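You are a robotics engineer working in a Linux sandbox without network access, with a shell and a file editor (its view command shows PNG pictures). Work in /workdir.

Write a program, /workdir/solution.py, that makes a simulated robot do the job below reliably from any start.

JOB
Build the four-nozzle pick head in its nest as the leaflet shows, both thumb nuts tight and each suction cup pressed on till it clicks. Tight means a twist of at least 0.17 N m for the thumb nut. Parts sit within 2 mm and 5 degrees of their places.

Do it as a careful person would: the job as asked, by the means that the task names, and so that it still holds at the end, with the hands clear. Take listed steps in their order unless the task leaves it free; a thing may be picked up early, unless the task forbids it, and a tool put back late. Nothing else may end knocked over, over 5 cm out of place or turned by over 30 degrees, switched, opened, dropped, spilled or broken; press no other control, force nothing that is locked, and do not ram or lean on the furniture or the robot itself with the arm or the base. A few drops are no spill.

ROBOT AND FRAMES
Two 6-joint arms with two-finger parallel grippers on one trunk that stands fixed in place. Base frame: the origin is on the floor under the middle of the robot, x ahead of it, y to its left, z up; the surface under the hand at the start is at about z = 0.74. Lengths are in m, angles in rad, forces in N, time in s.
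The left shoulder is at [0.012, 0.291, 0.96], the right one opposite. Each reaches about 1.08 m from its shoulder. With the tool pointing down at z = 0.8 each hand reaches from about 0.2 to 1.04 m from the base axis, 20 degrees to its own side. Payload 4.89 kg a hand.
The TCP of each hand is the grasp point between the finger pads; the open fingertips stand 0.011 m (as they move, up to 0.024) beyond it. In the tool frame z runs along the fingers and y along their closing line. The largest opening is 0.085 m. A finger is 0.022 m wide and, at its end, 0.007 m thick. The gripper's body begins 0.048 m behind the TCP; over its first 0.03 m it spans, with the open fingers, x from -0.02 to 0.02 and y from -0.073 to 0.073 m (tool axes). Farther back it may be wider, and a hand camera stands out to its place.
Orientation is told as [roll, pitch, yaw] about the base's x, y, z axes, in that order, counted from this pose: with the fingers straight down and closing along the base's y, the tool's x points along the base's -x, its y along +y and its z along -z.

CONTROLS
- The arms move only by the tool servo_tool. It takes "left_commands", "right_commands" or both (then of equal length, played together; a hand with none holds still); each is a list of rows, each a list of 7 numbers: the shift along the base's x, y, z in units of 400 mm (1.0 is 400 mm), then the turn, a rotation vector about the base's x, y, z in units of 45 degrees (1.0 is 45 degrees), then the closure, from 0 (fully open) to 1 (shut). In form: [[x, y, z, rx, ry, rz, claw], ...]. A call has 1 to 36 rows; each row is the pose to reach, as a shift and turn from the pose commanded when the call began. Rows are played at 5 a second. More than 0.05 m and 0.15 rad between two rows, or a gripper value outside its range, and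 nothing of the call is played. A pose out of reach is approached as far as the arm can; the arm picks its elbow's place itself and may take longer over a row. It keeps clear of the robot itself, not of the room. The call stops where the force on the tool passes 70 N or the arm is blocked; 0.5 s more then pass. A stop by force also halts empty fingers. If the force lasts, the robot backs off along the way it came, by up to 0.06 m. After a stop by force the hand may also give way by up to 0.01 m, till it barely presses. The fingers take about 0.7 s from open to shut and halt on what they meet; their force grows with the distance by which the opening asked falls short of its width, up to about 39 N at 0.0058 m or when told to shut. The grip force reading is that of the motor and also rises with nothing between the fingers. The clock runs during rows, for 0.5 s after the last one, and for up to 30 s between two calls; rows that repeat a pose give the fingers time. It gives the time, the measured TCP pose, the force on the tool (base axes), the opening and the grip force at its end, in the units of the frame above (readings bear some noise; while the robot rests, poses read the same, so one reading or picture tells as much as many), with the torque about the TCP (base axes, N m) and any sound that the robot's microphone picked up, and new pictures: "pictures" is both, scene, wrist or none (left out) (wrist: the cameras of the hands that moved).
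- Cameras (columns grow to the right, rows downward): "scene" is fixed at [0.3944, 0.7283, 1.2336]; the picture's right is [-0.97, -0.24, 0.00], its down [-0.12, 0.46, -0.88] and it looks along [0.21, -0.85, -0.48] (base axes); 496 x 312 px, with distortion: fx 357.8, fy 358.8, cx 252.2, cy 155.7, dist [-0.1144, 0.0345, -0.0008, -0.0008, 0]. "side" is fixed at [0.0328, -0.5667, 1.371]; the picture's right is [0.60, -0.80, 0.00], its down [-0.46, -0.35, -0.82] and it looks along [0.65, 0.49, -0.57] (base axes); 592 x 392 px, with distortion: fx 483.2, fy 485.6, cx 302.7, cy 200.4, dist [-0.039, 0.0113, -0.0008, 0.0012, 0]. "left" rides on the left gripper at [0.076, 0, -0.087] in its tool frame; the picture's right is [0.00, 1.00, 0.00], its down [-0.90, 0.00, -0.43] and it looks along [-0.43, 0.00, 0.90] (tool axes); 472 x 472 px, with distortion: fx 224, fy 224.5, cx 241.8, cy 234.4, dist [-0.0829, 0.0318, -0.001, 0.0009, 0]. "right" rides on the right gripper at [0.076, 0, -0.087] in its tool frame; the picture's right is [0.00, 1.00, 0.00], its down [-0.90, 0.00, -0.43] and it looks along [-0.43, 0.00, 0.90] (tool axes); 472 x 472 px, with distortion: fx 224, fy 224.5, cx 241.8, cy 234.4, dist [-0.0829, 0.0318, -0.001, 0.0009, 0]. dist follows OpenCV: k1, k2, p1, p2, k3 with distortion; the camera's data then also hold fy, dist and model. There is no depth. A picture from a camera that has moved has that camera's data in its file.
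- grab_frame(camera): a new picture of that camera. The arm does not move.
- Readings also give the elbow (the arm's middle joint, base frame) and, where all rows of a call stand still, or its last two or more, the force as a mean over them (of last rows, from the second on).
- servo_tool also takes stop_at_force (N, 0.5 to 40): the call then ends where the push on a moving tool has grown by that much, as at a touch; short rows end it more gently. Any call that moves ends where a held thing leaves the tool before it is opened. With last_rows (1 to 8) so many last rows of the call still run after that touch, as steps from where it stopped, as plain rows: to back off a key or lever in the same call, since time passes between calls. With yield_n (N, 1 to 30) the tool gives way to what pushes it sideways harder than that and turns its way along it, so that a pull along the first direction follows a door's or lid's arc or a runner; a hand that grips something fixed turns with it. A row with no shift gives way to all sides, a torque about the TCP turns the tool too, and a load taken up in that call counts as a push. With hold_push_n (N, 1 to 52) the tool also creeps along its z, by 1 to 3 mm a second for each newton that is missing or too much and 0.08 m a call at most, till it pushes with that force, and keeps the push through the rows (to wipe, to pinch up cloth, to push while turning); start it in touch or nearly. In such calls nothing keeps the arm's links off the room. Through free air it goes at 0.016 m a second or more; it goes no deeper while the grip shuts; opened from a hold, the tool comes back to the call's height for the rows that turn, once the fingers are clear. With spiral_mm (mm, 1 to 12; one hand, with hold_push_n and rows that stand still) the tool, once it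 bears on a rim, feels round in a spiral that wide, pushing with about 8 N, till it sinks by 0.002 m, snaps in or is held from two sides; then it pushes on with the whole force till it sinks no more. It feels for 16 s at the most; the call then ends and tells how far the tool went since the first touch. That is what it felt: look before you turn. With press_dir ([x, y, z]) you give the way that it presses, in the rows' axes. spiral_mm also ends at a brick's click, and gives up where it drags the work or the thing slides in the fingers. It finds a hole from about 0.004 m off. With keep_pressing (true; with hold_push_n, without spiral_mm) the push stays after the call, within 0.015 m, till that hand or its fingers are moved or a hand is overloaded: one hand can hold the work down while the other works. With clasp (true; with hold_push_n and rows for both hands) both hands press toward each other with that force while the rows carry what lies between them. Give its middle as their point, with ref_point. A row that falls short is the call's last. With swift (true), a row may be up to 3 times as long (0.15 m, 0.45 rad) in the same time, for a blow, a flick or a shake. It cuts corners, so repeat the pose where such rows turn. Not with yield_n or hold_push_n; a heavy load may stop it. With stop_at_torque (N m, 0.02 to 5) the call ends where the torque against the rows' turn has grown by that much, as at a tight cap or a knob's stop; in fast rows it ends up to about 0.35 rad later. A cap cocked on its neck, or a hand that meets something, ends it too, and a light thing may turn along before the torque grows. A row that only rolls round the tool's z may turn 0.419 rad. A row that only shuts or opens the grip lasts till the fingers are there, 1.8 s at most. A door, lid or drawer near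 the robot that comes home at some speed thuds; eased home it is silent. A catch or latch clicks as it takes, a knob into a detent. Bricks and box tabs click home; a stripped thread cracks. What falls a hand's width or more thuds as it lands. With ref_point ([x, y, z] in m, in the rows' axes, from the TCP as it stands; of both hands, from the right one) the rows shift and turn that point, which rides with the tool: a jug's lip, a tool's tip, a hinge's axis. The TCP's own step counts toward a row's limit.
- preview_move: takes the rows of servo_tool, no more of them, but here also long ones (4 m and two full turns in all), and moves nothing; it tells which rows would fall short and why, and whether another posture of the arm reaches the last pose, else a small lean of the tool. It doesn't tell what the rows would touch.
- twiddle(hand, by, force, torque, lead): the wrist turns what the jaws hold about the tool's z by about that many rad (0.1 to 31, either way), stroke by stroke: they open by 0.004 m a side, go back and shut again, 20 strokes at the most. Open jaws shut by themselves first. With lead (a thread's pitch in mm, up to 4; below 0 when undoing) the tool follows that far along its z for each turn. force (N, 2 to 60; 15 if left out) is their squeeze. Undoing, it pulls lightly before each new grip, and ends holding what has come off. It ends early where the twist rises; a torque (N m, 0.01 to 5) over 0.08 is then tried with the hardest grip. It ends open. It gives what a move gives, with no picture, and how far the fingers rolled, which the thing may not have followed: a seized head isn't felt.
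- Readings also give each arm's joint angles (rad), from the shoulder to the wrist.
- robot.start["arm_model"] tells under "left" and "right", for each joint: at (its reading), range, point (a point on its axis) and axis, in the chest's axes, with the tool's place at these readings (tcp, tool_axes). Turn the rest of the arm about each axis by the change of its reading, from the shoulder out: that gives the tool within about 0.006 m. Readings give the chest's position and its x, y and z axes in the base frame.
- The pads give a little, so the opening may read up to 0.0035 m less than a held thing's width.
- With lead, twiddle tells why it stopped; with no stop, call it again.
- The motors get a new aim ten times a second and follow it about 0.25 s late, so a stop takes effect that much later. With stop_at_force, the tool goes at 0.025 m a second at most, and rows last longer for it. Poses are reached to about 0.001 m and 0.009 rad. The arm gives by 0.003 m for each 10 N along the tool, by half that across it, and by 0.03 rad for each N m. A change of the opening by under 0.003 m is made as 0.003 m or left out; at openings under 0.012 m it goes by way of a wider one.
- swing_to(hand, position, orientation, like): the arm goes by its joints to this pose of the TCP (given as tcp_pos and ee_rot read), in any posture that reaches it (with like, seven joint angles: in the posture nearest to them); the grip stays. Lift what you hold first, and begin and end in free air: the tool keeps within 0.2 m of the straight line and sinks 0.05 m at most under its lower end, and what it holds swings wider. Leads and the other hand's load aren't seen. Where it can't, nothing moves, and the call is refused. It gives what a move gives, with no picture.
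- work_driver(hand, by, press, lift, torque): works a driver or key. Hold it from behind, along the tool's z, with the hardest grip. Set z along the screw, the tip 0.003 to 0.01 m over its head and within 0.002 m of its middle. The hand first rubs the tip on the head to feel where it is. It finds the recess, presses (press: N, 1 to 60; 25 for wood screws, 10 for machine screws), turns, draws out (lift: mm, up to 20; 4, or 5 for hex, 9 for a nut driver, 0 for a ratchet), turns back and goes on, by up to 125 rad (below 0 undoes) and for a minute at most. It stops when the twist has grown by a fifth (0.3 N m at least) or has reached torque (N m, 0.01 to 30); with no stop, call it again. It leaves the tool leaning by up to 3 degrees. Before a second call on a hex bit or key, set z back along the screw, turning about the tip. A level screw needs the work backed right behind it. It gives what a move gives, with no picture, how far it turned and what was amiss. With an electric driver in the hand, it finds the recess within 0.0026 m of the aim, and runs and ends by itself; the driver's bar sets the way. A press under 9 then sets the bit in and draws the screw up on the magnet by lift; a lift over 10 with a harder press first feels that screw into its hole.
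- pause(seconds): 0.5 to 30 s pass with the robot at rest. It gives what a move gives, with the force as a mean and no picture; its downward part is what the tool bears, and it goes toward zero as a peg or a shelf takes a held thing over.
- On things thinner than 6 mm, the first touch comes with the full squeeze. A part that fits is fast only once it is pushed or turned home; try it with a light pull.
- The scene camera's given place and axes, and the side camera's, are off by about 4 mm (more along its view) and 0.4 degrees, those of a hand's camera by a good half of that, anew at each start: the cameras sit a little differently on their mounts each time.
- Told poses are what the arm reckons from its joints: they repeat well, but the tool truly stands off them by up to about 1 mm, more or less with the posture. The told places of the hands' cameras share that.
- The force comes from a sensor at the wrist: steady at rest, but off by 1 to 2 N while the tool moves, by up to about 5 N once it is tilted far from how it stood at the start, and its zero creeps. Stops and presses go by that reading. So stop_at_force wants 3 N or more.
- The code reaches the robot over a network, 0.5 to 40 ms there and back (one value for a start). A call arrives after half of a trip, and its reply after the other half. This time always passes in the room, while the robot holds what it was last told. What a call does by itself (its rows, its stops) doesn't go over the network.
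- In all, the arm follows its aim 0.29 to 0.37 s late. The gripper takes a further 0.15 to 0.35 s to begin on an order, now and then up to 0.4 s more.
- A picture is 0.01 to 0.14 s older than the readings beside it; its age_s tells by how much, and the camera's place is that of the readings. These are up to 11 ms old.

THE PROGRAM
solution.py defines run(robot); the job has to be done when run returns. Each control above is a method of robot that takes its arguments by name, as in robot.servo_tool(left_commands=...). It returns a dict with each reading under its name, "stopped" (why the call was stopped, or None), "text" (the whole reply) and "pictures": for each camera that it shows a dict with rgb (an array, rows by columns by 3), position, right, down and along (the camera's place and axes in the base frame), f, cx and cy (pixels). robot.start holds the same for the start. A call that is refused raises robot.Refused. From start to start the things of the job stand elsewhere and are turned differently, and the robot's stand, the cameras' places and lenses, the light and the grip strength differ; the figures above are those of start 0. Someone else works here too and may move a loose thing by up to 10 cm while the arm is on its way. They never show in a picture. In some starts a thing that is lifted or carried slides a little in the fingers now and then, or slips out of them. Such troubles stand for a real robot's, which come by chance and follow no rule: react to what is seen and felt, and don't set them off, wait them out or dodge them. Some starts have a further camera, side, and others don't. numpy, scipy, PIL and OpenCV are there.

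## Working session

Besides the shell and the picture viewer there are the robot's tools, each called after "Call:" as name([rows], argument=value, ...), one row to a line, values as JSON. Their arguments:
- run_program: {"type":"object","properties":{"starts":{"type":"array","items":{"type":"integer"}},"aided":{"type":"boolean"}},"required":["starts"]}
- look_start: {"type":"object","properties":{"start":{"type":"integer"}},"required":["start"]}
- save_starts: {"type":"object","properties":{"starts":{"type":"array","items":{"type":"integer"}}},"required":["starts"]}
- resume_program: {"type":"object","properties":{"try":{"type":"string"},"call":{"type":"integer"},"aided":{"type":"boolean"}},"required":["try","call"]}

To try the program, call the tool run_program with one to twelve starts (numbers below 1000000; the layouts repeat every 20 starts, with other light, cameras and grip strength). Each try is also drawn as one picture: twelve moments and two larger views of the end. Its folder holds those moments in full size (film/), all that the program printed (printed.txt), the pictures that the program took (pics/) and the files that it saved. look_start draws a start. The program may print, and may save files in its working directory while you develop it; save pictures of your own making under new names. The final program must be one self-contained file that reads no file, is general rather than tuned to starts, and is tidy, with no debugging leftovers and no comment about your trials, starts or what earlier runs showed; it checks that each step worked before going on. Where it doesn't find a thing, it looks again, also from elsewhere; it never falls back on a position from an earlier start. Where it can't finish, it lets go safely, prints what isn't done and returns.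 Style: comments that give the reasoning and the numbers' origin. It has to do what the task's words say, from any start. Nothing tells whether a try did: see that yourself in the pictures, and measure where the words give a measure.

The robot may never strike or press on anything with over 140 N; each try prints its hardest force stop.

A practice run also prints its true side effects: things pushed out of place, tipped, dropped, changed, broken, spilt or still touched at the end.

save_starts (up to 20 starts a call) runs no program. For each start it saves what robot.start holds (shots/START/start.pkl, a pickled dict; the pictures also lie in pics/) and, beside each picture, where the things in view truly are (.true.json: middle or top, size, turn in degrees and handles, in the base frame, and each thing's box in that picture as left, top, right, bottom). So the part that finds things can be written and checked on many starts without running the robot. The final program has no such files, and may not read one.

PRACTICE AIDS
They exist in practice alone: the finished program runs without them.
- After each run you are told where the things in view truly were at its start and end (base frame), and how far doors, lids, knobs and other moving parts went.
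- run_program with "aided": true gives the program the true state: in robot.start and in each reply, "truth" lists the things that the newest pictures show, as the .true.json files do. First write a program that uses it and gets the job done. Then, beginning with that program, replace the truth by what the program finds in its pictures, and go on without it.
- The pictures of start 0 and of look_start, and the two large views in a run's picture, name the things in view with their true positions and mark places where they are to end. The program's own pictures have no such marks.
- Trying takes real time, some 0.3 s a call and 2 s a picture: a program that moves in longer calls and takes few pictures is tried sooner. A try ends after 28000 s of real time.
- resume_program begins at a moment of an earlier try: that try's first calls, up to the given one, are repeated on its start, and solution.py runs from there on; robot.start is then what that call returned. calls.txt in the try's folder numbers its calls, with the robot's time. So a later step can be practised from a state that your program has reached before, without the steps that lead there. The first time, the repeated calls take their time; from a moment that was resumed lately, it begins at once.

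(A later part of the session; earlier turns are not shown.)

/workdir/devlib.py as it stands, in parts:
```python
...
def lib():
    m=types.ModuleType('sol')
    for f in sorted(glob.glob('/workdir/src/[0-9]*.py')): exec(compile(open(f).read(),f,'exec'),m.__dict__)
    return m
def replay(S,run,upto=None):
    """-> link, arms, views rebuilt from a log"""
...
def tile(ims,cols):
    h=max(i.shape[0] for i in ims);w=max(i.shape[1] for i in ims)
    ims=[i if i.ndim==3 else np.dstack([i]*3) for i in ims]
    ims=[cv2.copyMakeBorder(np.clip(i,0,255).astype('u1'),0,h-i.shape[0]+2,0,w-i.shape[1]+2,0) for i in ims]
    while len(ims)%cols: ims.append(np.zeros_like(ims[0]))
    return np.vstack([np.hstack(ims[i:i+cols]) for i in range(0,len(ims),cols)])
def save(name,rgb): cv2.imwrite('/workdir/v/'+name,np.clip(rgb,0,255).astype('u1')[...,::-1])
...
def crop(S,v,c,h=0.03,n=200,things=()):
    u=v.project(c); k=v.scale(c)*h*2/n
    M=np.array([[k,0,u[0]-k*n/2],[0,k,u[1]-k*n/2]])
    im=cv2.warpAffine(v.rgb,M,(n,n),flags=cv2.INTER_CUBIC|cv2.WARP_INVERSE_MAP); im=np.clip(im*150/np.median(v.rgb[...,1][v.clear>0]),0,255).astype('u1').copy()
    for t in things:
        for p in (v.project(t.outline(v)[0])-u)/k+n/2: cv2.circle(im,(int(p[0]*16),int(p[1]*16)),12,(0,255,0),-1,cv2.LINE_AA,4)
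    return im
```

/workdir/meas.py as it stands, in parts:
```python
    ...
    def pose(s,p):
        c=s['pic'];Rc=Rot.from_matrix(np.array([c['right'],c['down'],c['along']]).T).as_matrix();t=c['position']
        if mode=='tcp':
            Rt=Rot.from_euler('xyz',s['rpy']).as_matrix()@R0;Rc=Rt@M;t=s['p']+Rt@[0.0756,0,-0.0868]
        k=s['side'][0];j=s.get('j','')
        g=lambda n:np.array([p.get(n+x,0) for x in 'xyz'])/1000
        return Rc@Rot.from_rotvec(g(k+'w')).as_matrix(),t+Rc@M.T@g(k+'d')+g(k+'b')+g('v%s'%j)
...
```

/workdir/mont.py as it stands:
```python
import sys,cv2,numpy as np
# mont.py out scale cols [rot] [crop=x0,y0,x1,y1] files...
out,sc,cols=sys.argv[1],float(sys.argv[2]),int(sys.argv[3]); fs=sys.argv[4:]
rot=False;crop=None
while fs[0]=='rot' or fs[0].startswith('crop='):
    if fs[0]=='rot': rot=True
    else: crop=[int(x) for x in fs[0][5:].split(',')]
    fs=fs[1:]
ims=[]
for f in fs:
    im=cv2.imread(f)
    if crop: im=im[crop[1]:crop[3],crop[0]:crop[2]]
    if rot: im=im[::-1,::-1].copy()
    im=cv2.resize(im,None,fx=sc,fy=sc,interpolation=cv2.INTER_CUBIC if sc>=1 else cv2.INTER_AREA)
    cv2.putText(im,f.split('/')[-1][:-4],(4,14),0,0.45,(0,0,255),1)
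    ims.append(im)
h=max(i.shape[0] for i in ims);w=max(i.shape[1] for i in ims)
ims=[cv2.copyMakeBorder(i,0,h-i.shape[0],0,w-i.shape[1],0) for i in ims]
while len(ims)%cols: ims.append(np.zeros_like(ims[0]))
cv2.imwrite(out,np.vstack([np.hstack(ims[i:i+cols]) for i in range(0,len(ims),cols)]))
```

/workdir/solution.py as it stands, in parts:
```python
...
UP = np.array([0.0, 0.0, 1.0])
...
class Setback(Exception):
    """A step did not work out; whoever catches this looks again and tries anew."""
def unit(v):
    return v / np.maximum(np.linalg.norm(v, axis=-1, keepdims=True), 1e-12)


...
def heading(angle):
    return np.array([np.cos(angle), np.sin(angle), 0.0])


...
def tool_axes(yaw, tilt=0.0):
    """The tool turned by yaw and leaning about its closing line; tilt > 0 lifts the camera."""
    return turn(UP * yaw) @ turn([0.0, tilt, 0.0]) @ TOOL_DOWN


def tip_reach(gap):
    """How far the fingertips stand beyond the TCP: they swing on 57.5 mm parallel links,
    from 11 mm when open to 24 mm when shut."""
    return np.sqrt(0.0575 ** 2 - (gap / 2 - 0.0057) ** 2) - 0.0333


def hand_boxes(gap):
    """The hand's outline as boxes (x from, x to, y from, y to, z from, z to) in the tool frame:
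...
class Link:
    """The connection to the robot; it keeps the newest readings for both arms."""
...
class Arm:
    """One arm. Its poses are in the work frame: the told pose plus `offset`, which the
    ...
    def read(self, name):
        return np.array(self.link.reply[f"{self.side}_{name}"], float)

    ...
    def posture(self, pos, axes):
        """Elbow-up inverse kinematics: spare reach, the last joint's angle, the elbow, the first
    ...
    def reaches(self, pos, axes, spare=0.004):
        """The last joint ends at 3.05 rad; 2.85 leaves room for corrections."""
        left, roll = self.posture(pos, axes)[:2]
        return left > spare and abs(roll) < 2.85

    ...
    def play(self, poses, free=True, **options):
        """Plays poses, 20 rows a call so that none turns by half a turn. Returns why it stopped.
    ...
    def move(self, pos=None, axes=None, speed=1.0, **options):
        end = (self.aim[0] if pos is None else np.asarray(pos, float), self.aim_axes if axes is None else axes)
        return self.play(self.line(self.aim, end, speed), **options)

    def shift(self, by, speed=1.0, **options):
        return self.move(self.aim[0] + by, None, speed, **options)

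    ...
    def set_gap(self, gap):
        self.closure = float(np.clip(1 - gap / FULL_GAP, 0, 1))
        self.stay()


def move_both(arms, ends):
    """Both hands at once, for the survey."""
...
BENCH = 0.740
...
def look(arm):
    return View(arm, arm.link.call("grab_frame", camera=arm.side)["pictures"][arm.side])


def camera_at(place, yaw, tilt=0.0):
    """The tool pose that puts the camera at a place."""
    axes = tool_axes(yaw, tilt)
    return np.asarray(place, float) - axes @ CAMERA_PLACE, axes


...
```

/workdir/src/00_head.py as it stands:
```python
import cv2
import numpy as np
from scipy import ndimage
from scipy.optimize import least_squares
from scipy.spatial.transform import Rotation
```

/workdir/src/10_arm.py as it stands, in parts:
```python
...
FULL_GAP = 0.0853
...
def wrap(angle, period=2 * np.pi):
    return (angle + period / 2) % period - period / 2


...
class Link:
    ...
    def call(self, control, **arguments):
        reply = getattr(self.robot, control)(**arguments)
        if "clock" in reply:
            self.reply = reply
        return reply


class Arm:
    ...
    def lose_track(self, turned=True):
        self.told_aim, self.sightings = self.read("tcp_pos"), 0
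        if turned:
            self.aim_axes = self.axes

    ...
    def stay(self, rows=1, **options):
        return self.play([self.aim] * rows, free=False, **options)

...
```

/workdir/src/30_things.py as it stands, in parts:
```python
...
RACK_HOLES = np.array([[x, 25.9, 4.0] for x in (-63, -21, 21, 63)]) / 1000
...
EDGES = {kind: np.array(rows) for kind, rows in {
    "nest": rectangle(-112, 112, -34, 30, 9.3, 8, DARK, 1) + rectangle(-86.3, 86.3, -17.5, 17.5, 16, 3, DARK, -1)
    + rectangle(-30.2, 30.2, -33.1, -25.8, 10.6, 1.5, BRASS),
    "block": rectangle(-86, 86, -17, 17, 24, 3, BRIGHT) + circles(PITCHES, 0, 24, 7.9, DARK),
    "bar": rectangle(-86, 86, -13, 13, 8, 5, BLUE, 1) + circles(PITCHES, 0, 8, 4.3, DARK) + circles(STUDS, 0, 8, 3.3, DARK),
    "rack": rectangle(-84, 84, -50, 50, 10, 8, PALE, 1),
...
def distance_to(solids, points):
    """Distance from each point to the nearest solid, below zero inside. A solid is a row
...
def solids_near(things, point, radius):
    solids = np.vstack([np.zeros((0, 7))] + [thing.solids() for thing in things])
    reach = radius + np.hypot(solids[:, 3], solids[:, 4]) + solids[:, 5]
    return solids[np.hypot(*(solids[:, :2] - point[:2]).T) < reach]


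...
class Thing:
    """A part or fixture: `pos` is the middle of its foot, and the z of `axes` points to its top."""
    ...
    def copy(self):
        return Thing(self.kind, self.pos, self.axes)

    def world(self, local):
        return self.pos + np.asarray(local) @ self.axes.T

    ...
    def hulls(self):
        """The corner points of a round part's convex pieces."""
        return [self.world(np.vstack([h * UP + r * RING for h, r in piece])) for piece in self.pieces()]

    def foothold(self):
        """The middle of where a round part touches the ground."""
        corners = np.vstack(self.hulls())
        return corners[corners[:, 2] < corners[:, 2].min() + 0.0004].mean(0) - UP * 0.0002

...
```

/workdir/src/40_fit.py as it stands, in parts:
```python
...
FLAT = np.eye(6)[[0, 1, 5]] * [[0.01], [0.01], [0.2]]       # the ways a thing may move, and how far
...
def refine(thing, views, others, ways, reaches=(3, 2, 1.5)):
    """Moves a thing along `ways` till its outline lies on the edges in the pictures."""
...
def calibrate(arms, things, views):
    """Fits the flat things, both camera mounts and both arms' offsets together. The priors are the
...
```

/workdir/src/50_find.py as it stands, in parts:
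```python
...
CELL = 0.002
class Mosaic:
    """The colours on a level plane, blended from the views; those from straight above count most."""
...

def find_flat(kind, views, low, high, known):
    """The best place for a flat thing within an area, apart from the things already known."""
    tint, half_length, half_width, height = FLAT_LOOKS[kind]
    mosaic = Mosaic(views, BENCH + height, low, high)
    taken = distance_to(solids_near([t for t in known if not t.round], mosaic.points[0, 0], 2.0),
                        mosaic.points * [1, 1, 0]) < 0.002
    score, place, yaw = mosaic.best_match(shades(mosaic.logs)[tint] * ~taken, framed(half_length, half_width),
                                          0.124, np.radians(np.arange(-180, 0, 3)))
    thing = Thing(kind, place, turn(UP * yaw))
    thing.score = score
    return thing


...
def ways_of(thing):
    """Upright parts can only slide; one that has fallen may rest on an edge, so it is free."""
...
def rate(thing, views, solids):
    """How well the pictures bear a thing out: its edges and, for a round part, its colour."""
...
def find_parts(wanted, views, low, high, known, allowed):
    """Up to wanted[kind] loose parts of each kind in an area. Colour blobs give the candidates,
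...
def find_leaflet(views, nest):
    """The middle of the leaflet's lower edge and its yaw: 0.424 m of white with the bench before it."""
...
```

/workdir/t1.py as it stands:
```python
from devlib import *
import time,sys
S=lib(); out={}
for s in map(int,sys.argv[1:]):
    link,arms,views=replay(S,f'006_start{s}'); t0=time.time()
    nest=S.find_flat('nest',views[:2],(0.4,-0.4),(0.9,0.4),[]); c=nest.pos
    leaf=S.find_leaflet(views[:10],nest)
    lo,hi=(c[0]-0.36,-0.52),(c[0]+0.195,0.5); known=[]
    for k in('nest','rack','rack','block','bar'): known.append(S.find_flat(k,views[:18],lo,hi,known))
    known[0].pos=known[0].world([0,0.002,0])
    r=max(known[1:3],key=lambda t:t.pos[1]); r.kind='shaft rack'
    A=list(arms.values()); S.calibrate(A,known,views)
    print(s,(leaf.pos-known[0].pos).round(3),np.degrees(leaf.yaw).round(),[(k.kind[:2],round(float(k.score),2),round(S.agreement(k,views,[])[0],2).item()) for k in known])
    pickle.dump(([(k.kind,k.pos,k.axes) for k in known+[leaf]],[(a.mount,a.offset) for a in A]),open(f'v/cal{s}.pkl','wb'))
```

```bash
cd /workdir
cat > src/60_scene.py <<'EOF'


# ---------------------------------------------------------------- room for the hand

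LEAFLET_LEAN = 0.57         # it leans back by this much for each metre of height
WALL = 0.19                 # behind the leaflet's lower edge


@functools.lru_cache(None)
def hand_points(gap_mm, fine):
    """Points on the hand's surface in the tool frame, and how uncertain the outline is at each."""
    points, doubt = [], []
    for box in hand_boxes(gap_mm / 1000):
        fingertip = box[5] > 0
        spacing = (0.004 if fingertip else 0.009) * (1 if fine else 2)
        ticks = [np.linspace(a, b, int(np.ceil((b - a) / spacing)) + 1) for a, b in box.reshape(3, 2)]
        grid = np.stack(np.meshgrid(*ticks), -1).reshape(-1, 3)
        points.append(grid[((grid == box[::2]) | (grid == box[1::2])).any(1)])
        doubt.append(np.full(len(points[-1]), 0.0 if fingertip else 0.003))
    return np.vstack(points), np.concatenate(doubt)


class Scene:
    """What is known to be on the bench."""

    def __init__(self):
        self.things, self.leaflet = [], None
        self.strange = np.zeros((0, 7))     # solids over whatever else the survey showed

    def all(self, *kinds):
        return [thing for thing in self.things if thing.kind in kinds]

    def one(self, kind):
        return self.all(kind)[0]

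    def solids(self, point, radius, without=()):
        near = np.hypot(*(self.strange[:, :2] - point[:2]).T) < radius
        return np.vstack([solids_near([t for t in self.things if t not in without], point, radius), self.strange[near]])

    def before_leaflet(self, points):
        """Distance from the leaflet and from the wall behind it."""
        x, y, z = np.moveaxis(self.leaflet.local(points), -1, 0)
        face = (LEAFLET_LEAN * z - y) / np.hypot(1, LEAFLET_LEAN)
        side = np.abs(x) - 0.214
        return np.minimum(np.where(np.minimum(face, side) > 0, np.hypot(face, side), np.maximum(face, side)), WALL - y)

    def note_strangers(self, mosaic):
        """Covers what is neither bench nor a known thing with posts. Their height isn't seen, so it is
        taken as 30 mm and rises toward the middle of a large patch, up to 0.15 m."""
        known = distance_to(solids_near(self.things, mosaic.points[0, 0], 2.0), mosaic.points * [1, 1, 0]) < 0.016
        odd = (np.hypot(mosaic.logs[..., 1], mosaic.logs[..., 2]) > 0.15) & ~known & (self.before_leaflet(mosaic.points) > 0.012)
        depth = ndimage.distance_transform_edt(ndimage.binary_opening(odd, iterations=2)) * CELL
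        depth = ndimage.maximum_filter(depth, 7)[3::7, 3::7]
        places, tops = mosaic.points[3::7, 3::7][depth > 0], np.clip(depth[depth > 0], 0.03, 0.15)
        self.strange = np.column_stack([places[:, :2], np.zeros((len(tops), 3)), np.full(len(tops), 0.009), BENCH + tops])

    def room(self, arm, pose, gap, solids):
        """The hand's clearance at a pose from what stands up beside it; below zero if it is out of
        reach, or within 1 mm of what lies under the fingertips."""
        if not (arm.reaches(*pose) and arm.reaches(pose[0] + UP * 0.05, pose[1])):
            return -1.0
        local, doubt = hand_points(round(gap * 1000), True)
        points = pose[0] + local @ pose[1].T
        _, _, elbow, first_joint, wrist, _ = arm.posture(*pose)
        joints = np.array([first_joint, wrist, (first_joint + wrist) / 2, 0.75 * first_joint + 0.25 * elbow])
        # The wrist's housings reach 60 mm from their axes.
        points, doubt = np.vstack([points, joints]), np.append(doubt, [0.075] * len(joints))
        lows = points[:, 2] - doubt
        near = lows < solids[:, 6].max(initial=0) + 0.012
        under = solids[:, 6] < lows.min() + 0.001
        below, beside = (np.min(distance_to(solids[which], points[near]) - doubt[near], initial=1) for which in (under, ~under))
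        if min(below, lows.min() - BENCH) < 0.001:
            return -0.001
        return min(beside, np.min(self.before_leaflet(points) - doubt) - 0.003, 0.012)

    def lift_needed(self, points, solids, margin):
        """How far points have to rise to pass over everything by a margin."""
        x, y, z = self.leaflet.local(points).T
        lift = max(margin - z.min(), np.max(np.minimum((y + margin) / LEAFLET_LEAN, 0.29) - z,
                                            where=np.abs(x) < 0.214 + margin, initial=0))
        points = points[points[:, 2] < solids[:, 6].max(initial=0) + margin]
        for top in np.unique(solids[:, 6]):
            over = distance_to(solids[solids[:, 6] == top], points * [1, 1, 0]) < margin
            lift = np.max(top + margin - points[:, 2], where=over, initial=lift)
        return lift

    def route(self, arm, end, load=None):
        """Poses from the hand's aim to `end`: straight up, across as low as what stands between allows,
        so that a part which slips doesn't fall far, and straight down. `load` is the held thing with
        its pose in the tool frame."""
        local = hand_points(round(arm.gap * 1000), False)[0]
        if load:
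            local = np.vstack([local, load.corners()])
        line = [arm.aim] + arm.line(arm.aim, end, speed=0.3)
        heights = []
        for pos, axes in line:
            solids = self.solids(pos, 0.13)
            heights.append(pos[2] + self.lift_needed(pos + local @ axes.T, solids, 0.012))
        # Neighbouring poses share their need, as the arm lags and rounds its corners.
        heights = ndimage.maximum_filter1d(heights, 5, mode="nearest")
        for _ in range(12):
            heights = np.maximum(heights, ndimage.maximum_filter1d(heights, 3, mode="nearest") - 0.012)
        across = [(np.append(pos[:2], z), axes) for (pos, axes), z in zip(line, heights)]
        poses = []
        if across[0][0][2] > arm.aim[0][2] + 0.002:
            poses += arm.line(arm.aim, across[0], speed=0.6) + across[:1]
        poses += across[3:-1:3] + across[-1:]
        if across[-1][0][2] > end[0][2] + 0.0002:
            poses += across[-1:] * 2 + arm.line(across[-1], end, speed=0.5)
        return poses
EOF
python3 - <<'EOF'
p='/workdir/src/00_head.py'; s=open(p).read()
s='import functools\n\n'+s
open(p,'w').write(s)
p='/workdir/src/30_things.py'; s=open(p).read()
s=s.replace('''    def foothold(self):''','''    def corners(self):
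        """Points on a thing's surface, to keep it clear of others when it is carried."""
        if self.round:
            return np.vstack(self.hulls())[::4]
        return self.world(EDGES[self.kind][:, :3] * [1.08, 1, 0])

    def foothold(self):''')
open(p,'w').write(s)
EOF
cat > src/70_survey.py <<'EOF'


# ---------------------------------------------------------------- looking round

PARTS = {"bush": 4, "sleeve": 2, "nut": 2, "black cup": 2, "blue cup": 2}


class Watcher:
    """Moves the hands about and keeps the scene up to date from their cameras."""

    def __init__(self, robot):
        self.link = Link(robot)
        self.arms = [Arm(self.link, "left"), Arm(self.link, "right")]
        self.scene = Scene()

    def within_reach(self, arm, pose):
        """The pose, drawn toward the shoulder as far as needed."""
        pos, axes = pose
        while arm.posture(pos, axes)[0] < 0.015 and np.linalg.norm((pos - arm.base)[:2]) > 0.5:
            pos = pos + 0.01 * unit((arm.base - pos) * [1, 1, 0])
        return pos, axes

    def look_down(self, places):
        """A view from each hand, with its camera at these places."""
        move_both(self.arms, [self.within_reach(arm, camera_at(place, 0.0)) for arm, place in zip(self.arms, places)])
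        return [look(arm) for arm in self.arms]

    def go(self, arm, pose, load=None):
        """Takes a hand to a pose, with the other one out of its way."""
        for other in self.arms:
            if other is not arm and other.aim[0][1] * other.sign < 0.5:
                self.park(other)
        stopped = arm.play(self.scene.route(arm, pose, load))
        if stopped:
            raise Setback(f"the {arm.side} hand was stopped: {stopped}")

    def park(self, arm):
        arm.play(self.scene.route(arm, (np.array([0.36, 0.56 * arm.sign, 0.98]), tool_axes(0.0))))

    def survey(self):
        """Finds the nest from high up, the rest from a grid of views 0.28 m over the bench, and
        calibrates the cameras on the flat things."""
        scene = self.scene
        views = self.look_down([[0.60, 0.16, 1.12], [0.60, -0.16, 1.12]])
        x, y, _ = find_flat("nest", views, (0.4, -0.4), (0.9, 0.4), []).pos
        y = np.clip(y, -0.05, 0.05)
        pairs = [(0.33, -0.11), (0.11, -0.33)]
        for ahead in (0.10, -0.03, -0.16, -0.27):
            for left, right in pairs:
                views += self.look_down([[x + ahead, y + left, 1.02], [x + ahead, y + right, 1.02]])
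            pairs.reverse()
        self.area = (x - 0.38, -0.56), (x + 0.24, 0.52)
        nest = find_flat("nest", views, (x - 0.1, y - 0.25), (x + 0.1, y + 0.25), [])
        scene.things, scene.leaflet = [nest], find_leaflet(views, nest)
        for kind in ("rack", "rack", "block", "bar"):
            scene.things.append(find_flat(kind, views, *self.area, scene.things, self.open_bench))
        max(scene.all("rack"), key=lambda t: t.pos[1]).kind = "shaft rack"
        nest.pos = nest.world([0, 0.002, 0])
        rack = scene.one("shaft rack")
        scene.things += [Thing("shaft", rack.world(hole)) for hole in RACK_HOLES]
        for arm in self.arms[::-1]:
            # Turning the hand about the nest tells a shift of the camera from one of the arm.
            outward = np.arctan2(*(nest.pos - arm.base)[1::-1])
            for yaw, tilt, back in ((outward - 1.7, 0.0, 0.05), (0.0, -0.35, 0.12), (0.0, 0.2, 0.0), (outward + 1.7, 0.0, 0.05)):
                self.go(arm, self.within_reach(arm, camera_at(nest.pos + UP * 0.22 - back * heading(yaw), yaw, tilt)))
                views.append(look(arm))
        calibrate(self.arms, [t for t in scene.things if not t.round], views)
        for shaft, hole in zip(scene.all("shaft"), RACK_HOLES):
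            shaft.pos = rack.world(hole)
        scene.things += find_parts(PARTS, views, *self.area, scene.things, self.open_bench)
        scene.note_strangers(Mosaic(views, BENCH + 0.01, (x - 0.38, -0.7), (x + 0.3, 0.6)))

    def open_bench(self, points):
        """Leaves out the leaflet, whose drawings have the parts' colours."""
        x, y, _ = np.moveaxis(self.scene.leaflet.local(points), -1, 0)
        return (y < -0.004) | (np.abs(x) > 0.225 + 0.6 * y)
EOF
python3 - <<'EOF'
p='/workdir/src/50_find.py'; s=open(p).read()
s=s.replace('def find_flat(kind, views, low, high, known):','def find_flat(kind, views, low, high, known, allowed=None):')
s=s.replace('''                        mosaic.points * [1, 1, 0]) < 0.002
''','''                        mosaic.points * [1, 1, 0]) < 0.002
    if allowed:
        taken |= ~allowed(mosaic.points)
''')
open(p,'w').write(s)
EOF
cat > src/dev_hook.py <<'EOF'


# ---- development only
import pickle, time, os, sys, glob
class Logged:
    def __init__(s, robot):
        s._r = robot; s.start = robot.start; s.Refused = robot.Refused; s.n = 0
        s.f = open('log.pkl', 'wb'); pickle.dump(('start', {}, robot.start), s.f)
    def __getattr__(s, name):
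        def f(**kw):
            o = getattr(s._r, name)(**kw); s.n += 1
            pickle.dump((name, kw, o), s.f); s.f.flush()
            return o
        return f
def show(a, tag=''):
    o = a.link.reply
    print('%-8s #%d' % (tag, a.link.robot.n), 'p', (a.pos * 1000).round(1), 'F', a.force.round(1), 'T', a.read('wrist_torque').round(2), 'gap %.1f' % (a.gap * 1000), a.read('gripper_force'), o['stopped'] or '', o.get('sound') or '')
def keep(job):
    d = dict(arms=[{k: v for k, v in a.__dict__.items() if k != 'link'} for a in job.arms], area=job.area,
             things=[t.__dict__ for t in job.scene.things], leaflet=job.scene.leaflet.__dict__, strange=job.scene.strange)
    pickle.dump(d, open('state_%d.pkl' % job.link.robot.n, 'wb')); return job.link.robot.n
def restore(job, run, n):
    d = pickle.load(open(glob.glob('/workdir/runs/%s*/state_%d.pkl' % (run, n))[0], 'rb'))
    for a, x in zip(job.arms, d['arms']): a.__dict__.update(x)
    def mk(x):
        t = Thing(x['kind'], x['pos']); t.__dict__.update(x); return t
    job.area = d['area']; job.scene.things = [mk(x) for x in d['things']]; job.scene.leaflet = mk(d['leaflet']); job.scene.strange = d['strange']
    job.link.robot.n = n
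np.set_printoptions(suppress=True, linewidth=170, precision=4)
EOF
cat > build.sh <<'EOF'
#!/bin/bash
# build.sh [exp file]: dev build
cd /workdir; cat src/[0-9]*.py src/dev_hook.py $1 > solution.py; python3 -m py_compile solution.py
EOF
chmod +x build.sh
cat > exp4.py <<'EOF'
def hold_pose(pos, h, yaw, width):
    return np.array(pos) + UP*(h + tip_reach(width)), tool_axes(yaw)
def run(robot):
    job = Watcher(Logged(robot)); t0=time.process_time(); job.survey(); sc = job.scene
    print('cpu', time.process_time()-t0, 'state', keep(job), len(sc.strange))
    print([(t.kind, (t.pos*1000).round(1).tolist(), round(float(t.score),2)) for t in sc.things])
    a = job.arms[0]; b = sc.one('block'); nest = sc.one('nest')
    a.set_gap(0.046)
    P = hold_pose(b.pos, 0.009, b.yaw, 0.034)
    print('room', sc.room(a, P, 0.046, sc.solids(b.pos, 0.2, [b])))
    job.go(a, (P[0]+UP*0.03, P[1])); v = look(a); q = refine(b.copy(), [v], [], FLAT); print('seen', (q.pos-b.pos)*1000, q.yaw-b.yaw)
    P = hold_pose(q.pos, 0.009, q.yaw, 0.034)
    a.move(*P, stop_at_force=5); show(a, 'down')
    a.set_gap(0); show(a, 'grip'); print(a.link.reply.keys()); look(a)
    a.shift(UP*0.02); show(a, 'lift'); v = look(a)
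    load = Thing('block', (b.pos-P[0])@P[1], P[1].T@q.axes); sc.things.remove(b)
    G = hold_pose(nest.pos+UP*0.01, 0.009, nest.yaw, 0.034)
    job.go(a, (G[0]+UP*0.009, G[1]), load); show(a, 'hover'); v = look(a)
    q = refine(Thing('block', nest.pos+UP*0.019, nest.axes), [v], [], FLAT); print('held', nest.local(q.pos)*1000, q.yaw-nest.yaw)
    a.move(G[0]-UP*0.003, stop_at_force=6); show(a, 'insert'); print((a.pos-G[0])*1000, a.link.reply['text'])
    a.set_gap(0.046); show(a, 'open'); a.shift(UP*0.04); v = look(a)
    q = refine(Thing('block', nest.pos+UP*0.01, nest.axes), [v], [], FLAT); print('placed', nest.local(q.pos)*1000, q.yaw-nest.yaw)
    q.fitted=True; sc.things.append(q); print('state', keep(job))
EOF
./build.sh exp4.py
```

```text
(no output)
```

Call:
run_program(starts=[9])

```text
start 9: the program ran to its end; ended at 91 s after 64 calls; force stops 0; side effects: none; picture: runs/008_start9/film.png
truly, at the start (base frame, m): manifold block middle [0.758, 0.034, 0.777], turned -89.0 degrees; guide bush middle [0.501, 0.052, 0.753], turned 84.0 degrees; nozzle shaft middle [0.716, 0.333, 0.777], turned -93.0 degrees; guide bush middle [0.514, 0.314, 0.753], turned 60.0 degrees; nozzle shaft middle [0.713, 0.291, 0.777], turned -93.0 degrees; guide bush middle [0.745, 0.258, 0.753], turned 127.0 degrees; nozzle shaft middle [0.711, 0.249, 0.777], turned -93.0 degrees; guide bush middle [0.564, 0.416, 0.753], turned -12.0 degrees; nozzle shaft middle [0.709, 0.207, 0.777], turned -93.0 degrees; spacer sleeve middle [0.69, -0.232, 0.757], turned -9.0 degrees; spacer sleeve middle [0.693, -0.047, 0.757], turned -22.0 degrees; keeper bar middle [0.44, 0.129, 0.744], turned 97.0 degrees; suction cup middle [0.768, -0.332, 0.751],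 turned -50.0 degrees; suction cup middle [0.667, 0.144, 0.751], turned 173.0 degrees; suction cup middle [0.479, -0.128, 0.751], turned -86.0 degrees; suction cup middle [0.516, 0.089, 0.751], turned -117.0 degrees
truly, at the end (base frame, m): manifold block middle [0.605, 0.04, 0.787], turned -90.0 degrees; guide bush middle [0.501, 0.052, 0.753], turned 84.0 degrees; nozzle shaft middle [0.716, 0.333, 0.777], turned -93.0 degrees; guide bush middle [0.514, 0.314, 0.753], turned 60.0 degrees; nozzle shaft middle [0.713, 0.291, 0.777], turned -93.0 degrees; guide bush middle [0.745, 0.258, 0.753], turned 127.0 degrees; nozzle shaft middle [0.711, 0.249, 0.777], turned -93.0 degrees; guide bush middle [0.564, 0.416, 0.753], turned -12.0 degrees; nozzle shaft middle [0.709, 0.207, 0.777], turned -93.0 degrees; spacer sleeve middle [0.69, -0.232, 0.757], turned -9.0 degrees; spacer sleeve middle [0.693, -0.047, 0.757], turned -22.0 degrees; keeper bar middle [0.44, 0.129, 0.744], turned 97.0 degrees; suction cup middle [0.768, -0.332, 0.751], turned -50.0 degrees; suction cup middle [0.667, 0.144, 0.751], turned 173.0 degrees; suction cup middle [0.479, -0.128, 0.751], turned -86.0 degrees; suction cup middle [0.516, 0.089, 0.751], turned -117.0 degrees
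, 740.0], 0.85), ('bush', [501.1, 52.3, 740.0], 0.83), ('bush', [563.7, 416.3, 740.0], 0.83), ('bush', [744.6, 258.7, 740.0], 0.8)]
room 0.006436082708874773
seen [-0.0409 -0.0314  0.    ] -0.001191993807895031
down     #54 p [758.5  34.4 772.7] F [0.  0.6 0.2] T [-0.08 -0.01  0.  ] gap 46.4 0.1  
grip     #55 p [758.5  34.4 772.8] F [ 0.4 -0.2  0.3] T [ 0.12  0.03 -0.05] gap 34.1 29.1  
dict_keys(['stopped', 'text', 'clock', 'left_tcp_pos', 'left_ee_rot', 'left_contact_force', 'left_mean force', 'left_wrist_torque', 'left_finger_gap', 'left_gripper_force', 'left_joint angles', 'left_elbow', 'right_tcp_pos', 'right_ee_rot', 'right_contact_force', 'right_mean force', 'right_wrist_torque', 'right_finger_gap', 'right_gripper_force', 'right_joint angles', 'right_elbow', "left joints allow a turn about the tool's z of", 'chest position', 'chest axes', 'pictures'])
lift     #57 p [758.2  34.3 792.4] F [ 0.3 -0.5 -4.2] T [ 0.07  0.05 -0.02] gap 34.1 28.9  
hover    #59 p [605.1  40.7 791.1] F [ 0.7 -0.6 -3.7] T [0.12 0.08 0.01] gap 34.1 29.3  
held [ 0.16    0.2055 19.    ] 0.0012904357383560772
insert   #61 p [605.2  40.2 783.4] F [-0.5 -0.6  0.2] T [-0.17 -0.03 -0.05] gap 34.1 28.9 stopped in row 1 (left hand): the force on the tool changed by as much as was asked; the commanded pose now lies on the row's line, as far along as the tool got 
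[ 0.1384 -0.0569  1.2908] clock: 88.6
left_tcp_pos: [0.6053, 0.0402, 0.7833]
left_ee_rot: [-0.002, -0.003, -1.567]
left_contact_force: [-0.5, -0.6, 0.2]
left_wrist_torque: [-0.17, -0.03, -0.05]
left_finger_gap: 0.0341
left_gripper_force: 28.9
left_joint angles: [0.403, 0.67, 0.0, 1.651, 2.323, 1.567, -1.162]
left_elbow: [0.3, 0.3101, 1.2929]
right_tcp_pos: [0.3602, -0.5601, 0.9805]
right_ee_rot: [0.002, -0.002, 0.002]
right_contact_force: [0.0, 0.8, 0.6]
right_wrist_torque: [-0.09, 0.01, 0.0]
right_finger_gap: 0.0851
right_gripper_force: 0.0
right_joint angles: [-0.855, -0.405, 0.0, 2.309, 1.902, 1.569, -0.857]
right_elbow: [-0.0449, -0.289, 1.351]
left joints allow a turn about the tool's z of: [1.745, -4.189]
chest position: [-0.0001, -0.0001, 0.96]
chest axes: [[1.0, 0.0, 0.0], [0.0, 1.0, 0.0], [0.0, 0.0, 1.0]]
stopped in row 1 (left hand): the force on the tool changed by as much as was asked; the commanded pose now lies on the row's line, as far along as the tool got
open     #62 p [605.1  40.3 782.2] F [ 0.  -0.3  0.5] T [ 0.06 -0.04  0.  ] gap 45.5 0.0  
placed [ 0.2039  0.0804 10.    ] 0.0005857332030758666
state 64
```

```bash
cd /workdir && cat > expc.py <<'EOF'
def hold_pose(pos, h, yaw, width):
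    return np.array(pos) + UP*(h + tip_reach(width)), tool_axes(yaw)
def tail(a):
    t=a.link.reply['text'].split('\n'); i=[k for k,l in enumerate(t) if l.startswith('chest axes')][0]
    return ' / '.join(t[i+1:])
def sh(a,tag,ref=0):
    print('%-7s#%d'%(tag,a.link.robot.n),((a.pos-ref)*1000).round(1),'F',a.force.round(1),'gap %.1f'%(a.gap*1000),tail(a)[:230].replace("; the commanded pose now lies on the row's line, as far along as the tool got",'').replace('the force on the tool changed by as much as was asked','touch'))
def pick(job, t, h, w, open_=0.010, yaws=None, arm=None):
    sc=job.scene; a = arm or job.arms[int(t.pos[1] < -0.05)]; sol=sc.solids(t.pos,0.25,[t])
    yaw=max(yaws if yaws is not None else np.arange(-8,9)*np.pi/12, key=lambda y: sc.room(a,hold_pose(t.pos,h,y,w),w+open_,sol)-1e-4*abs(y))
    a.set_gap(w+open_); P=hold_pose(t.pos,h,yaw,w)
    job.go(a,(P[0]+UP*(HEIGHT[t.kind]-h+0.012),P[1])); v=look(a); old=t.pos.copy()
    if t.kind!='shaft': refine(t,[v],[],ways_of(t))
    print('--',t.kind,a.side,'seen',((t.pos-old)*1000).round(2),'rate %.2f'%rate(t,[v],[]))
    P=hold_pose(t.pos,h,yaw,w); a.move(*P,stop_at_force=5); a.set_gap(0); sh(a,'grip',P[0]); look(a)
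    load=Thing(t.kind,(t.pos-P[0])@P[1],P[1].T@t.axes); sc.things.remove(t)
    return a,load
EOF
cat expc.py > exp5.py; cat >> exp5.py <<'EOF'
def run(robot):
    job = Watcher(Logged(robot)); restore(job,'008',64); sc=job.scene; b=sc.one('block')
    for t,x,off in zip(sc.all('bush'),PITCHES,(0,0.0006,0.0012,0.0025)):
        a,load=pick(job,t,0.019,0.016)
        mouth=b.world([x,0,0.024]); G=hold_pose(mouth+[off,0,0],0.019,b.yaw,0.016)
        job.go(a,(G[0]+UP*0.003,G[1]),load); look(a); G=hold_pose(mouth,0.019,b.yaw,0.016)
        a.shift(-UP*0.0215,stop_at_force=5); sh(a,'in',G[0])
        if a.pos[2]>G[0][2]-0.005:
            a.stay(2,hold_push_n=8,spiral_mm=4); sh(a,'spiral',G[0])
        a.shift(-UP*0.005,stop_at_force=12); sh(a,'more',G[0])
        a.set_gap(0.026); a.shift(UP*0.025); v=look(a)
        q=refine(Thing('bush',mouth-UP*0.017),[v],b.solids(),RISE,(5,3,2)); print('foot',(b.local(q.pos)*1000).round(1)); q.fitted=True; sc.things.append(q)
    print('state',keep(job))
    for t,u,off in zip(sc.all('shaft'),sc.all('bush'),(0,0.0006,0.0012,0.002)):
        a,load=pick(job,t,0.045,0.008,0.012)
        mouth=u.world([0,0,0.026]); G=hold_pose(mouth+[off,0,0],0.045,b.yaw,0.008)
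        job.go(a,(G[0]+UP*0.003,G[1]),load); look(a); G=hold_pose(mouth,0.045,b.yaw,0.008)
        a.shift(-UP*0.028,stop_at_force=5); sh(a,'in',G[0])
        if a.pos[2]>G[0][2]-0.005:
            a.stay(2,hold_push_n=8,spiral_mm=4); sh(a,'spiral',G[0])
        a.set_gap(0.02); a.shift(UP*0.03); v=look(a)
        q=Thing('shaft',mouth-UP*0.021); q.fitted=True; sc.things.append(q)
    for t,x,off in zip(sc.all('sleeve'),STUDS,(0,0.001)):
        a,load=pick(job,t,0.018,0.014)
        mouth=b.world([x,0,0.074]); G=hold_pose(mouth+[off,0,0],0.018,b.yaw,0.014)
        job.go(a,(G[0]+UP*0.003,G[1]),load); look(a); G=hold_pose(mouth,0.018,b.yaw,0.014)
        a.shift(-UP*0.056,stop_at_force=5); sh(a,'in',G[0])
        if a.pos[2]>G[0][2]-0.005:
            a.stay(2,hold_push_n=8,spiral_mm=4); sh(a,'spiral',G[0])
        a.set_gap(0.024); a.shift(UP*0.045); v=look(a)
        q=Thing('sleeve',mouth-UP*0.05); q.fitted=True; sc.things.append(q)
    print('state',keep(job))
EOF
./build.sh exp5.py
```

```text
(no output)
```

Call:
resume_program(try="008_start9", call=64)

```text
start 9: the program ran to its end; ended at 312 s after 145 calls; force stops 0; side effects: none; picture: runs/009_start9/film.png
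truly, at the start (base frame, m): manifold block middle [0.758, 0.034, 0.777], turned -89.0 degrees; guide bush middle [0.501, 0.052, 0.753], turned 84.0 degrees; nozzle shaft middle [0.716, 0.333, 0.777], turned -93.0 degrees; guide bush middle [0.514, 0.314, 0.753], turned 60.0 degrees; nozzle shaft middle [0.713, 0.291, 0.777], turned -93.0 degrees; guide bush middle [0.745, 0.258, 0.753], turned 127.0 degrees; nozzle shaft middle [0.711, 0.249, 0.777], turned -93.0 degrees; guide bush middle [0.564, 0.416, 0.753], turned -12.0 degrees; nozzle shaft middle [0.709, 0.207, 0.777], turned -93.0 degrees; spacer sleeve middle [0.69, -0.232, 0.757], turned -9.0 degrees; spacer sleeve middle [0.693, -0.047, 0.757], turned -22.0 degrees; keeper bar middle [0.44, 0.129, 0.744], turned 97.0 degrees; suction cup middle [0.768, -0.332, 0.751], turned -50.0 degrees; suction cup middle [0.667, 0.144, 0.751], turned 173.0 degrees; suction cup middle [0.479, -0.128, 0.751], turned -86.0 degrees; suction cup middle [0.516, 0.089, 0.751], turned -117.0 degrees
truly, at the end (base frame, m): manifold block middle [0.605, 0.04, 0.787], turned -90.0 degrees; guide bush middle [0.606, 0.053, 0.773], turned -35.0 degrees; nozzle shaft middle [0.606, 0.08, 0.797], turned 177.0 degrees; guide bush middle [0.606, 0.079, 0.773], turned -30.0 degrees; nozzle shaft middle [0.606, 0.053, 0.797], turned 177.0 degrees; guide bush middle [0.606, 0.001, 0.773], turned 36.0 degrees; nozzle shaft middle [0.606, 0.028, 0.797], turned 166.0 degrees; guide bush middle [0.606, 0.028, 0.773], turned -101.0 degrees; nozzle shaft middle [0.606, 0.002, 0.797], turned 177.0 degrees; spacer sleeve middle [0.606, 0.117, 0.791], turned -100.0 degrees; spacer sleeve middle [0.606, -0.035, 0.791], turned -112.0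 degrees; keeper bar middle [0.44, 0.129, 0.744], turned 97.0 degrees; suction cup middle [0.768, -0.332, 0.751], turned -50.0 degrees; suction cup middle [0.667, 0.144, 0.751], turned 173.0 degrees; suction cup middle [0.479, -0.128, 0.751], turned -86.0 degrees; suction cup middle [0.516, 0.089, 0.751], turned -117.0 degrees
d): touch
foot [-39.   -0.   10.7]
-- bush left seen [0.27 0.11 0.  ] rate 0.87
grip   #84 [-0.4 -0.1  0.6] F [-0.6 -0.7  0. ] gap 15.6 
in     #89 [  0.6   0.  -13.5] F [-1.   0.   0.4] gap 15.6 stopped in row 1 (left hand): touch
more   #90 [  0.6  -0.1 -13.5] F [-1.2  0.   1.3] gap 15.6 stopped in row 1 (left hand): touch
foot [-13.   -0.    9.9]
-- bush left seen [ 0.64 -0.03  0.  ] rate 0.84
grip   #98 [ 0.1 -0.1  0. ] F [ 0.3 -0.1 -0.2] gap 15.6 
in     #103 [ 0.9  0.4 -1.2] F [-1.2 -0.2 -0.9] gap 15.6 stopped in row 1 (left hand): touch
spiral #104 [ -1.   -1.6 -14.2] F [ 0.  -1.8  0.7] gap 15.6 stopped in row 2 (left hand): it sank and bears again, or is held from two sides; the commanded pose is now the measured one
more   #105 [ -0.8  -1.6 -14.4] F [-2.4  0.3 11. ] gap 15.6 
foot [13.   0.  10.4]
-- bush left seen [ 0.12 -0.2   0.  ] rate 0.65
grip   #113 [ 0.2 -0.1  0.7] F [ 0.5 -0.5  1.3] gap 15.6 
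in     #118 [2.3 0.  2.5] F [0.4 0.7 0.8] gap 15.6 stopped in row 1 (left hand): touch
spiral #119 [  0.5  -0.4 -11.7] F [-0.4  0.   0.8] gap 15.6 stopped in row 2 (left hand): it sank and bears again, or is held from two sides; the commanded pose is now the measured one
more   #120 [  0.5  -0.5 -11.7] F [-0.2  0.3  1.1] gap 15.6 stopped in row 1 (left hand): touch
foot [39.   0.  10.2]
state 123
-- shaft left seen [0. 0. 0.] rate 0.18
grip   #128 [ 0.3 -0.5 -0.2] F [ 0.3 -0.5 -0.4] gap 7.9 
in     #133 [  0.    0.1 -23.2] F [-0.3  0.2  0.6] gap 7.9 stopped in row 1 (left hand): touch
-- shaft left seen [0. 0. 0.] rate 0.14
grip   #142 [-0.1  0.2 -0. ] F [-0.6  0.1  0.4] gap 7.9 
in     #147 [  1.3  -0.6 -21.9] F [-0.7 -0.1  0.7] gap 7.9 stopped in row 1 (left hand): touch
-- shaft left seen [0. 0. 0.] rate 0.18
grip   #156 [ 0.2 -0.   0.1] F [0.2 0.3 0.4] gap 7.9 
in     #161 [  0.7   0.1 -22.5] F [-0.6 -0.7  0.5] gap 7.7 stopped in row 1 (left hand): touch
-- shaft left seen [0. 0. 0.] rate 0.19
grip   #170 [-0.1  0.2 -0. ] F [ 0.   0.2 -0.1] gap 7.9 
in     #175 [  1.3   0.1 -22.3] F [-2.  -0.1  0. ] gap 7.9 stopped in row 1 (left hand): touch
-- sleeve right seen [0.22 0.03 0.  ] rate 0.92
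grip   #185 [-0.6 -0.   0.4] F [0.4 0.3 1. ] gap 13.6 
in     #190 [ -0.4   0.4 -49.9] F [ 0.3 -0.1  1.5] gap 13.6 stopped in row 2 (right hand): touch
-- sleeve left seen [ 0.34 -0.21  0.  ] rate 0.92
grip   #201 [0.6 0.3 0.4] F [-0.2  0.   0. ] gap 14.1 
in     #206 [  0.5  -0.2 -49.8] F [-0.7  0.3 -0.5] gap 14.1 stopped in row 2 (left hand): touch
state 209
```

```bash
cd /workdir && head -8 runs/009_start9/printed.txt; ls runs/009_start9/pics | grep png | tr '\n' ' '; cd runs/009_start9/pics; python3 /workdir/mont.py /workdir/v/a.png 1.5 5 rot crop=140,130,344,370 $(ls *.png | grep -E '^(08[1-9]|09[0-3]|1[3-4][0-9]|18[0-9]|19[0-3]|209)' )
```

```text
-- bush left seen [ 0.17 -0.32  0.  ] rate 0.85
grip   #69 [-0.4  0.5 -0.2] F [-0.8  0.5  1.1] gap 15.6 
in     #74 [  0.1  -0.1 -14.1] F [-0.3 -0.6  1. ] gap 15.6 stopped in row 1 (left hand): touch
more   #75 [  0.2  -0.1 -14.1] F [-0.7 -0.5  0.9] gap 15.6 stopped in row 1 (left hand): touch
foot [-39.   -0.   10.7]
-- bush left seen [0.27 0.11 0.  ] rate 0.87
grip   #84 [-0.4 -0.1  0.6] F [-0.6 -0.7  0. ] gap 15.6 
in     #89 [  0.6   0.  -13.5] F [-1.   0.   0.4] gap 15.6 stopped in row 1 (left hand): touch
078_left.png 082_left.png 085_left.png 089_left.png 095_left.png 100_left.png 103_left.png 107_left.png 113_left.png 116_left.png 120_left.png 123_left.png 130_left.png 134_left.png 137_left.png 140_left.png 147_left.png 151_left.png 154_left.png 158_left.png 162_left.png 167_left.png 170_left.png 173_left.png 178_left.png 182_left.png 186_left.png 189_left.png 193_left.png 198_left.png 201_left.png 204_left.png 209_left.png 214_right.png 218_right.png 221_right.png 225_right.png 232_left.png 235_left.png 239_left.png 243_left.png 
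```

View /workdir/v/a.png

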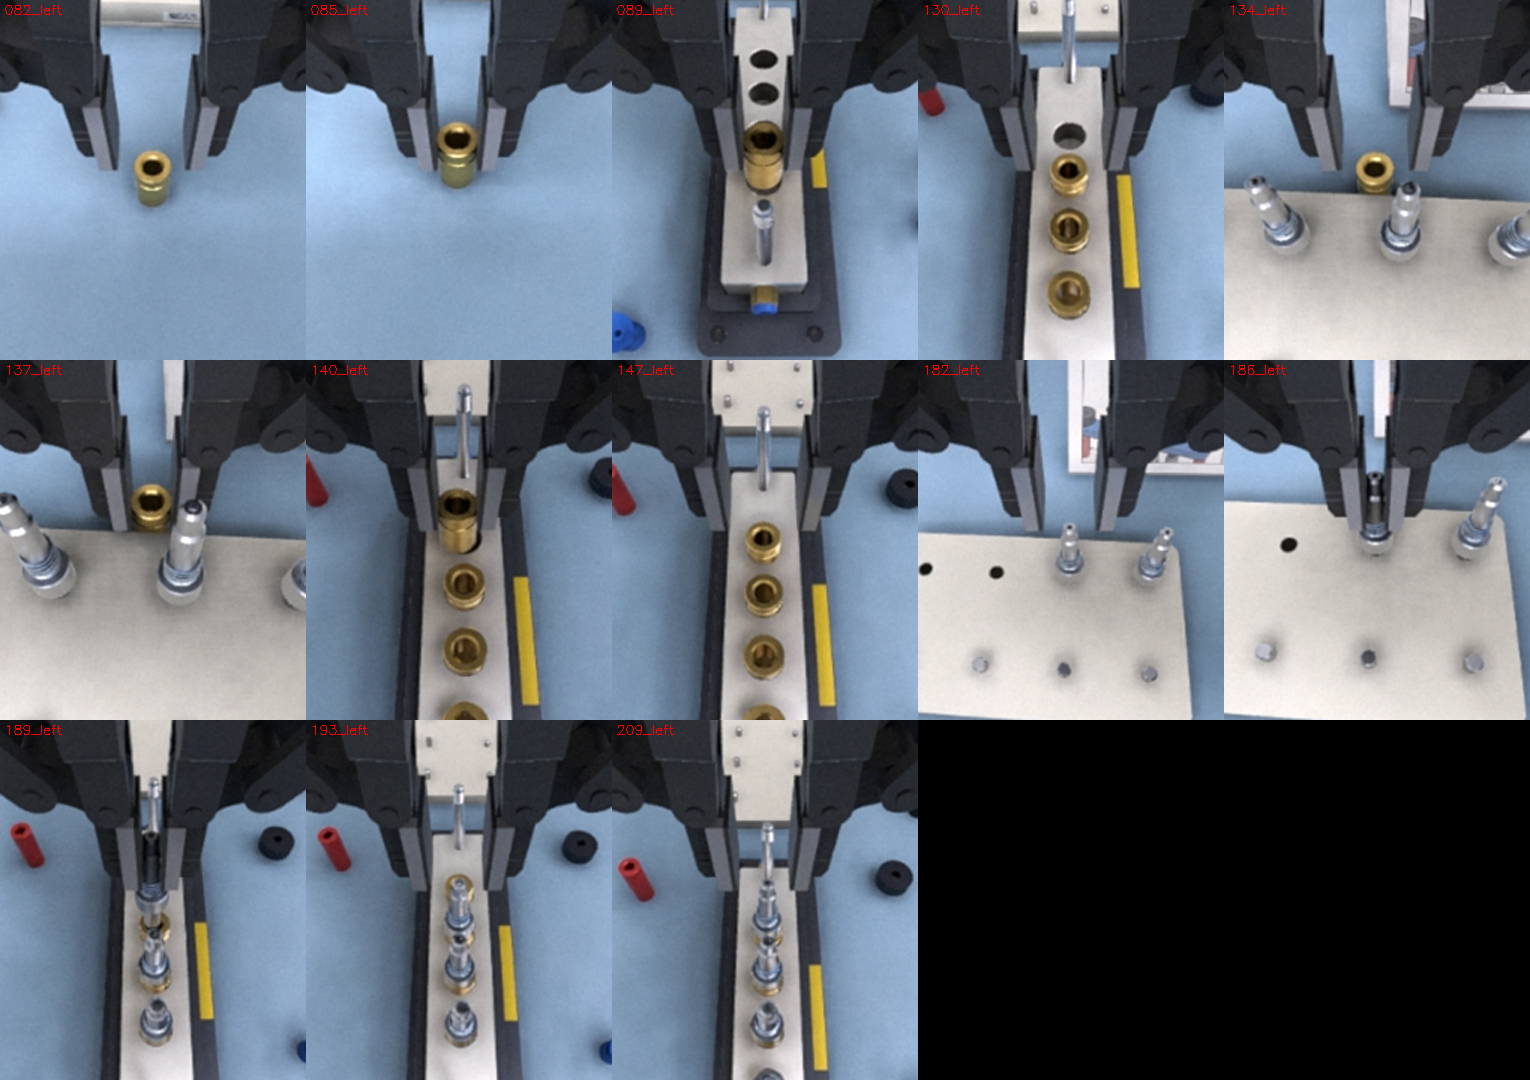

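```bash
cd /workdir && head -3 runs/009_start9/calls.txt; tail -3 runs/009_start9/calls.txt; cat expc.py > exp6.py; cat >> exp6.py <<'EOF'
def run(robot):
    job = Watcher(Logged(robot)); restore(job,'009',209); sc=job.scene; b=sc.one('block')
    t=sc.one('bar'); a,load=pick(job,t,0.0015,0.026,0.012,[wrap(t.yaw,np.pi)])
    yaw=b.yaw if t.yaw*0+wrap(t.yaw,np.pi)<0 else b.yaw+np.pi
    G=hold_pose(b.world([0,0,0.058]),0.0015,yaw,0.026)
    job.go(a,(G[0]+UP*0.026,G[1]),load); v=look(a)
    q=refine(Thing('bar',b.world([0,0,0.084]),b.axes),[v],[],FLAT); print('held',b.local(q.pos)*1000,q.yaw-b.yaw)
    a.shift(-UP*0.032,stop_at_force=5); sh(a,'in',G[0]); look(a)
    if a.pos[2]>G[0][2]+0.002:
        a.stay(2,hold_push_n=8,spiral_mm=3); sh(a,'spiral',G[0])
    a.set_gap(0.036); a.shift(UP*0.03); v=look(a)
    q=refine(Thing('bar',b.world([0,0,0.058]),b.axes),[v],[],np.vstack([FLAT,RISE])); print('bar',b.local(q.pos)*1000,q.yaw-b.yaw); q.fitted=True; sc.things.append(q)
    print('state',keep(job))
    for t,x in zip(sc.all('nut'),STUDS):
        a,load=pick(job,t,0.004,0.024)
        mouth=b.world([x,0,0.074]); G=hold_pose(mouth,0.004,b.yaw*(1 if x<0 else -1)*0,0.024)
        G=hold_pose(mouth,0.004,b.yaw,0.024)
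        job.go(a,(G[0]+UP*0.003,G[1]),load); look(a)
        a.shift(-UP*0.012,stop_at_force=4); sh(a,'on',G[0])
        for k in range(3):
            r=job.link.call('twiddle',hand=a.side,by=20,force=15,torque=0.25,lead=1.0); a.lose_track(); print(r['clock'],a.read('ee_rot'),a.read('wrist_torque'),((a.pos-G[0])*1000).round(1),a.gap,tail(a))
            if r['stopped']: break
        a.closure=1-a.gap/FULL_GAP; a.shift(UP*0.025); v=look(a)
        q=refine(Thing('nut',mouth-UP*0.008),[v],[],RISE,(5,3,2)); print('foot',(b.local(q.pos)*1000).round(1)); q.fitted=True; sc.things.append(q)
        print('state',keep(job))
EOF
./build.sh exp6.py
```

```text
1 1.4 s servo_tool
2 1.4 s grab_frame
3 1.5 s grab_frame
207 310.6 s servo_tool
208 311.6 s servo_tool
209 311.6 s grab_frame
```

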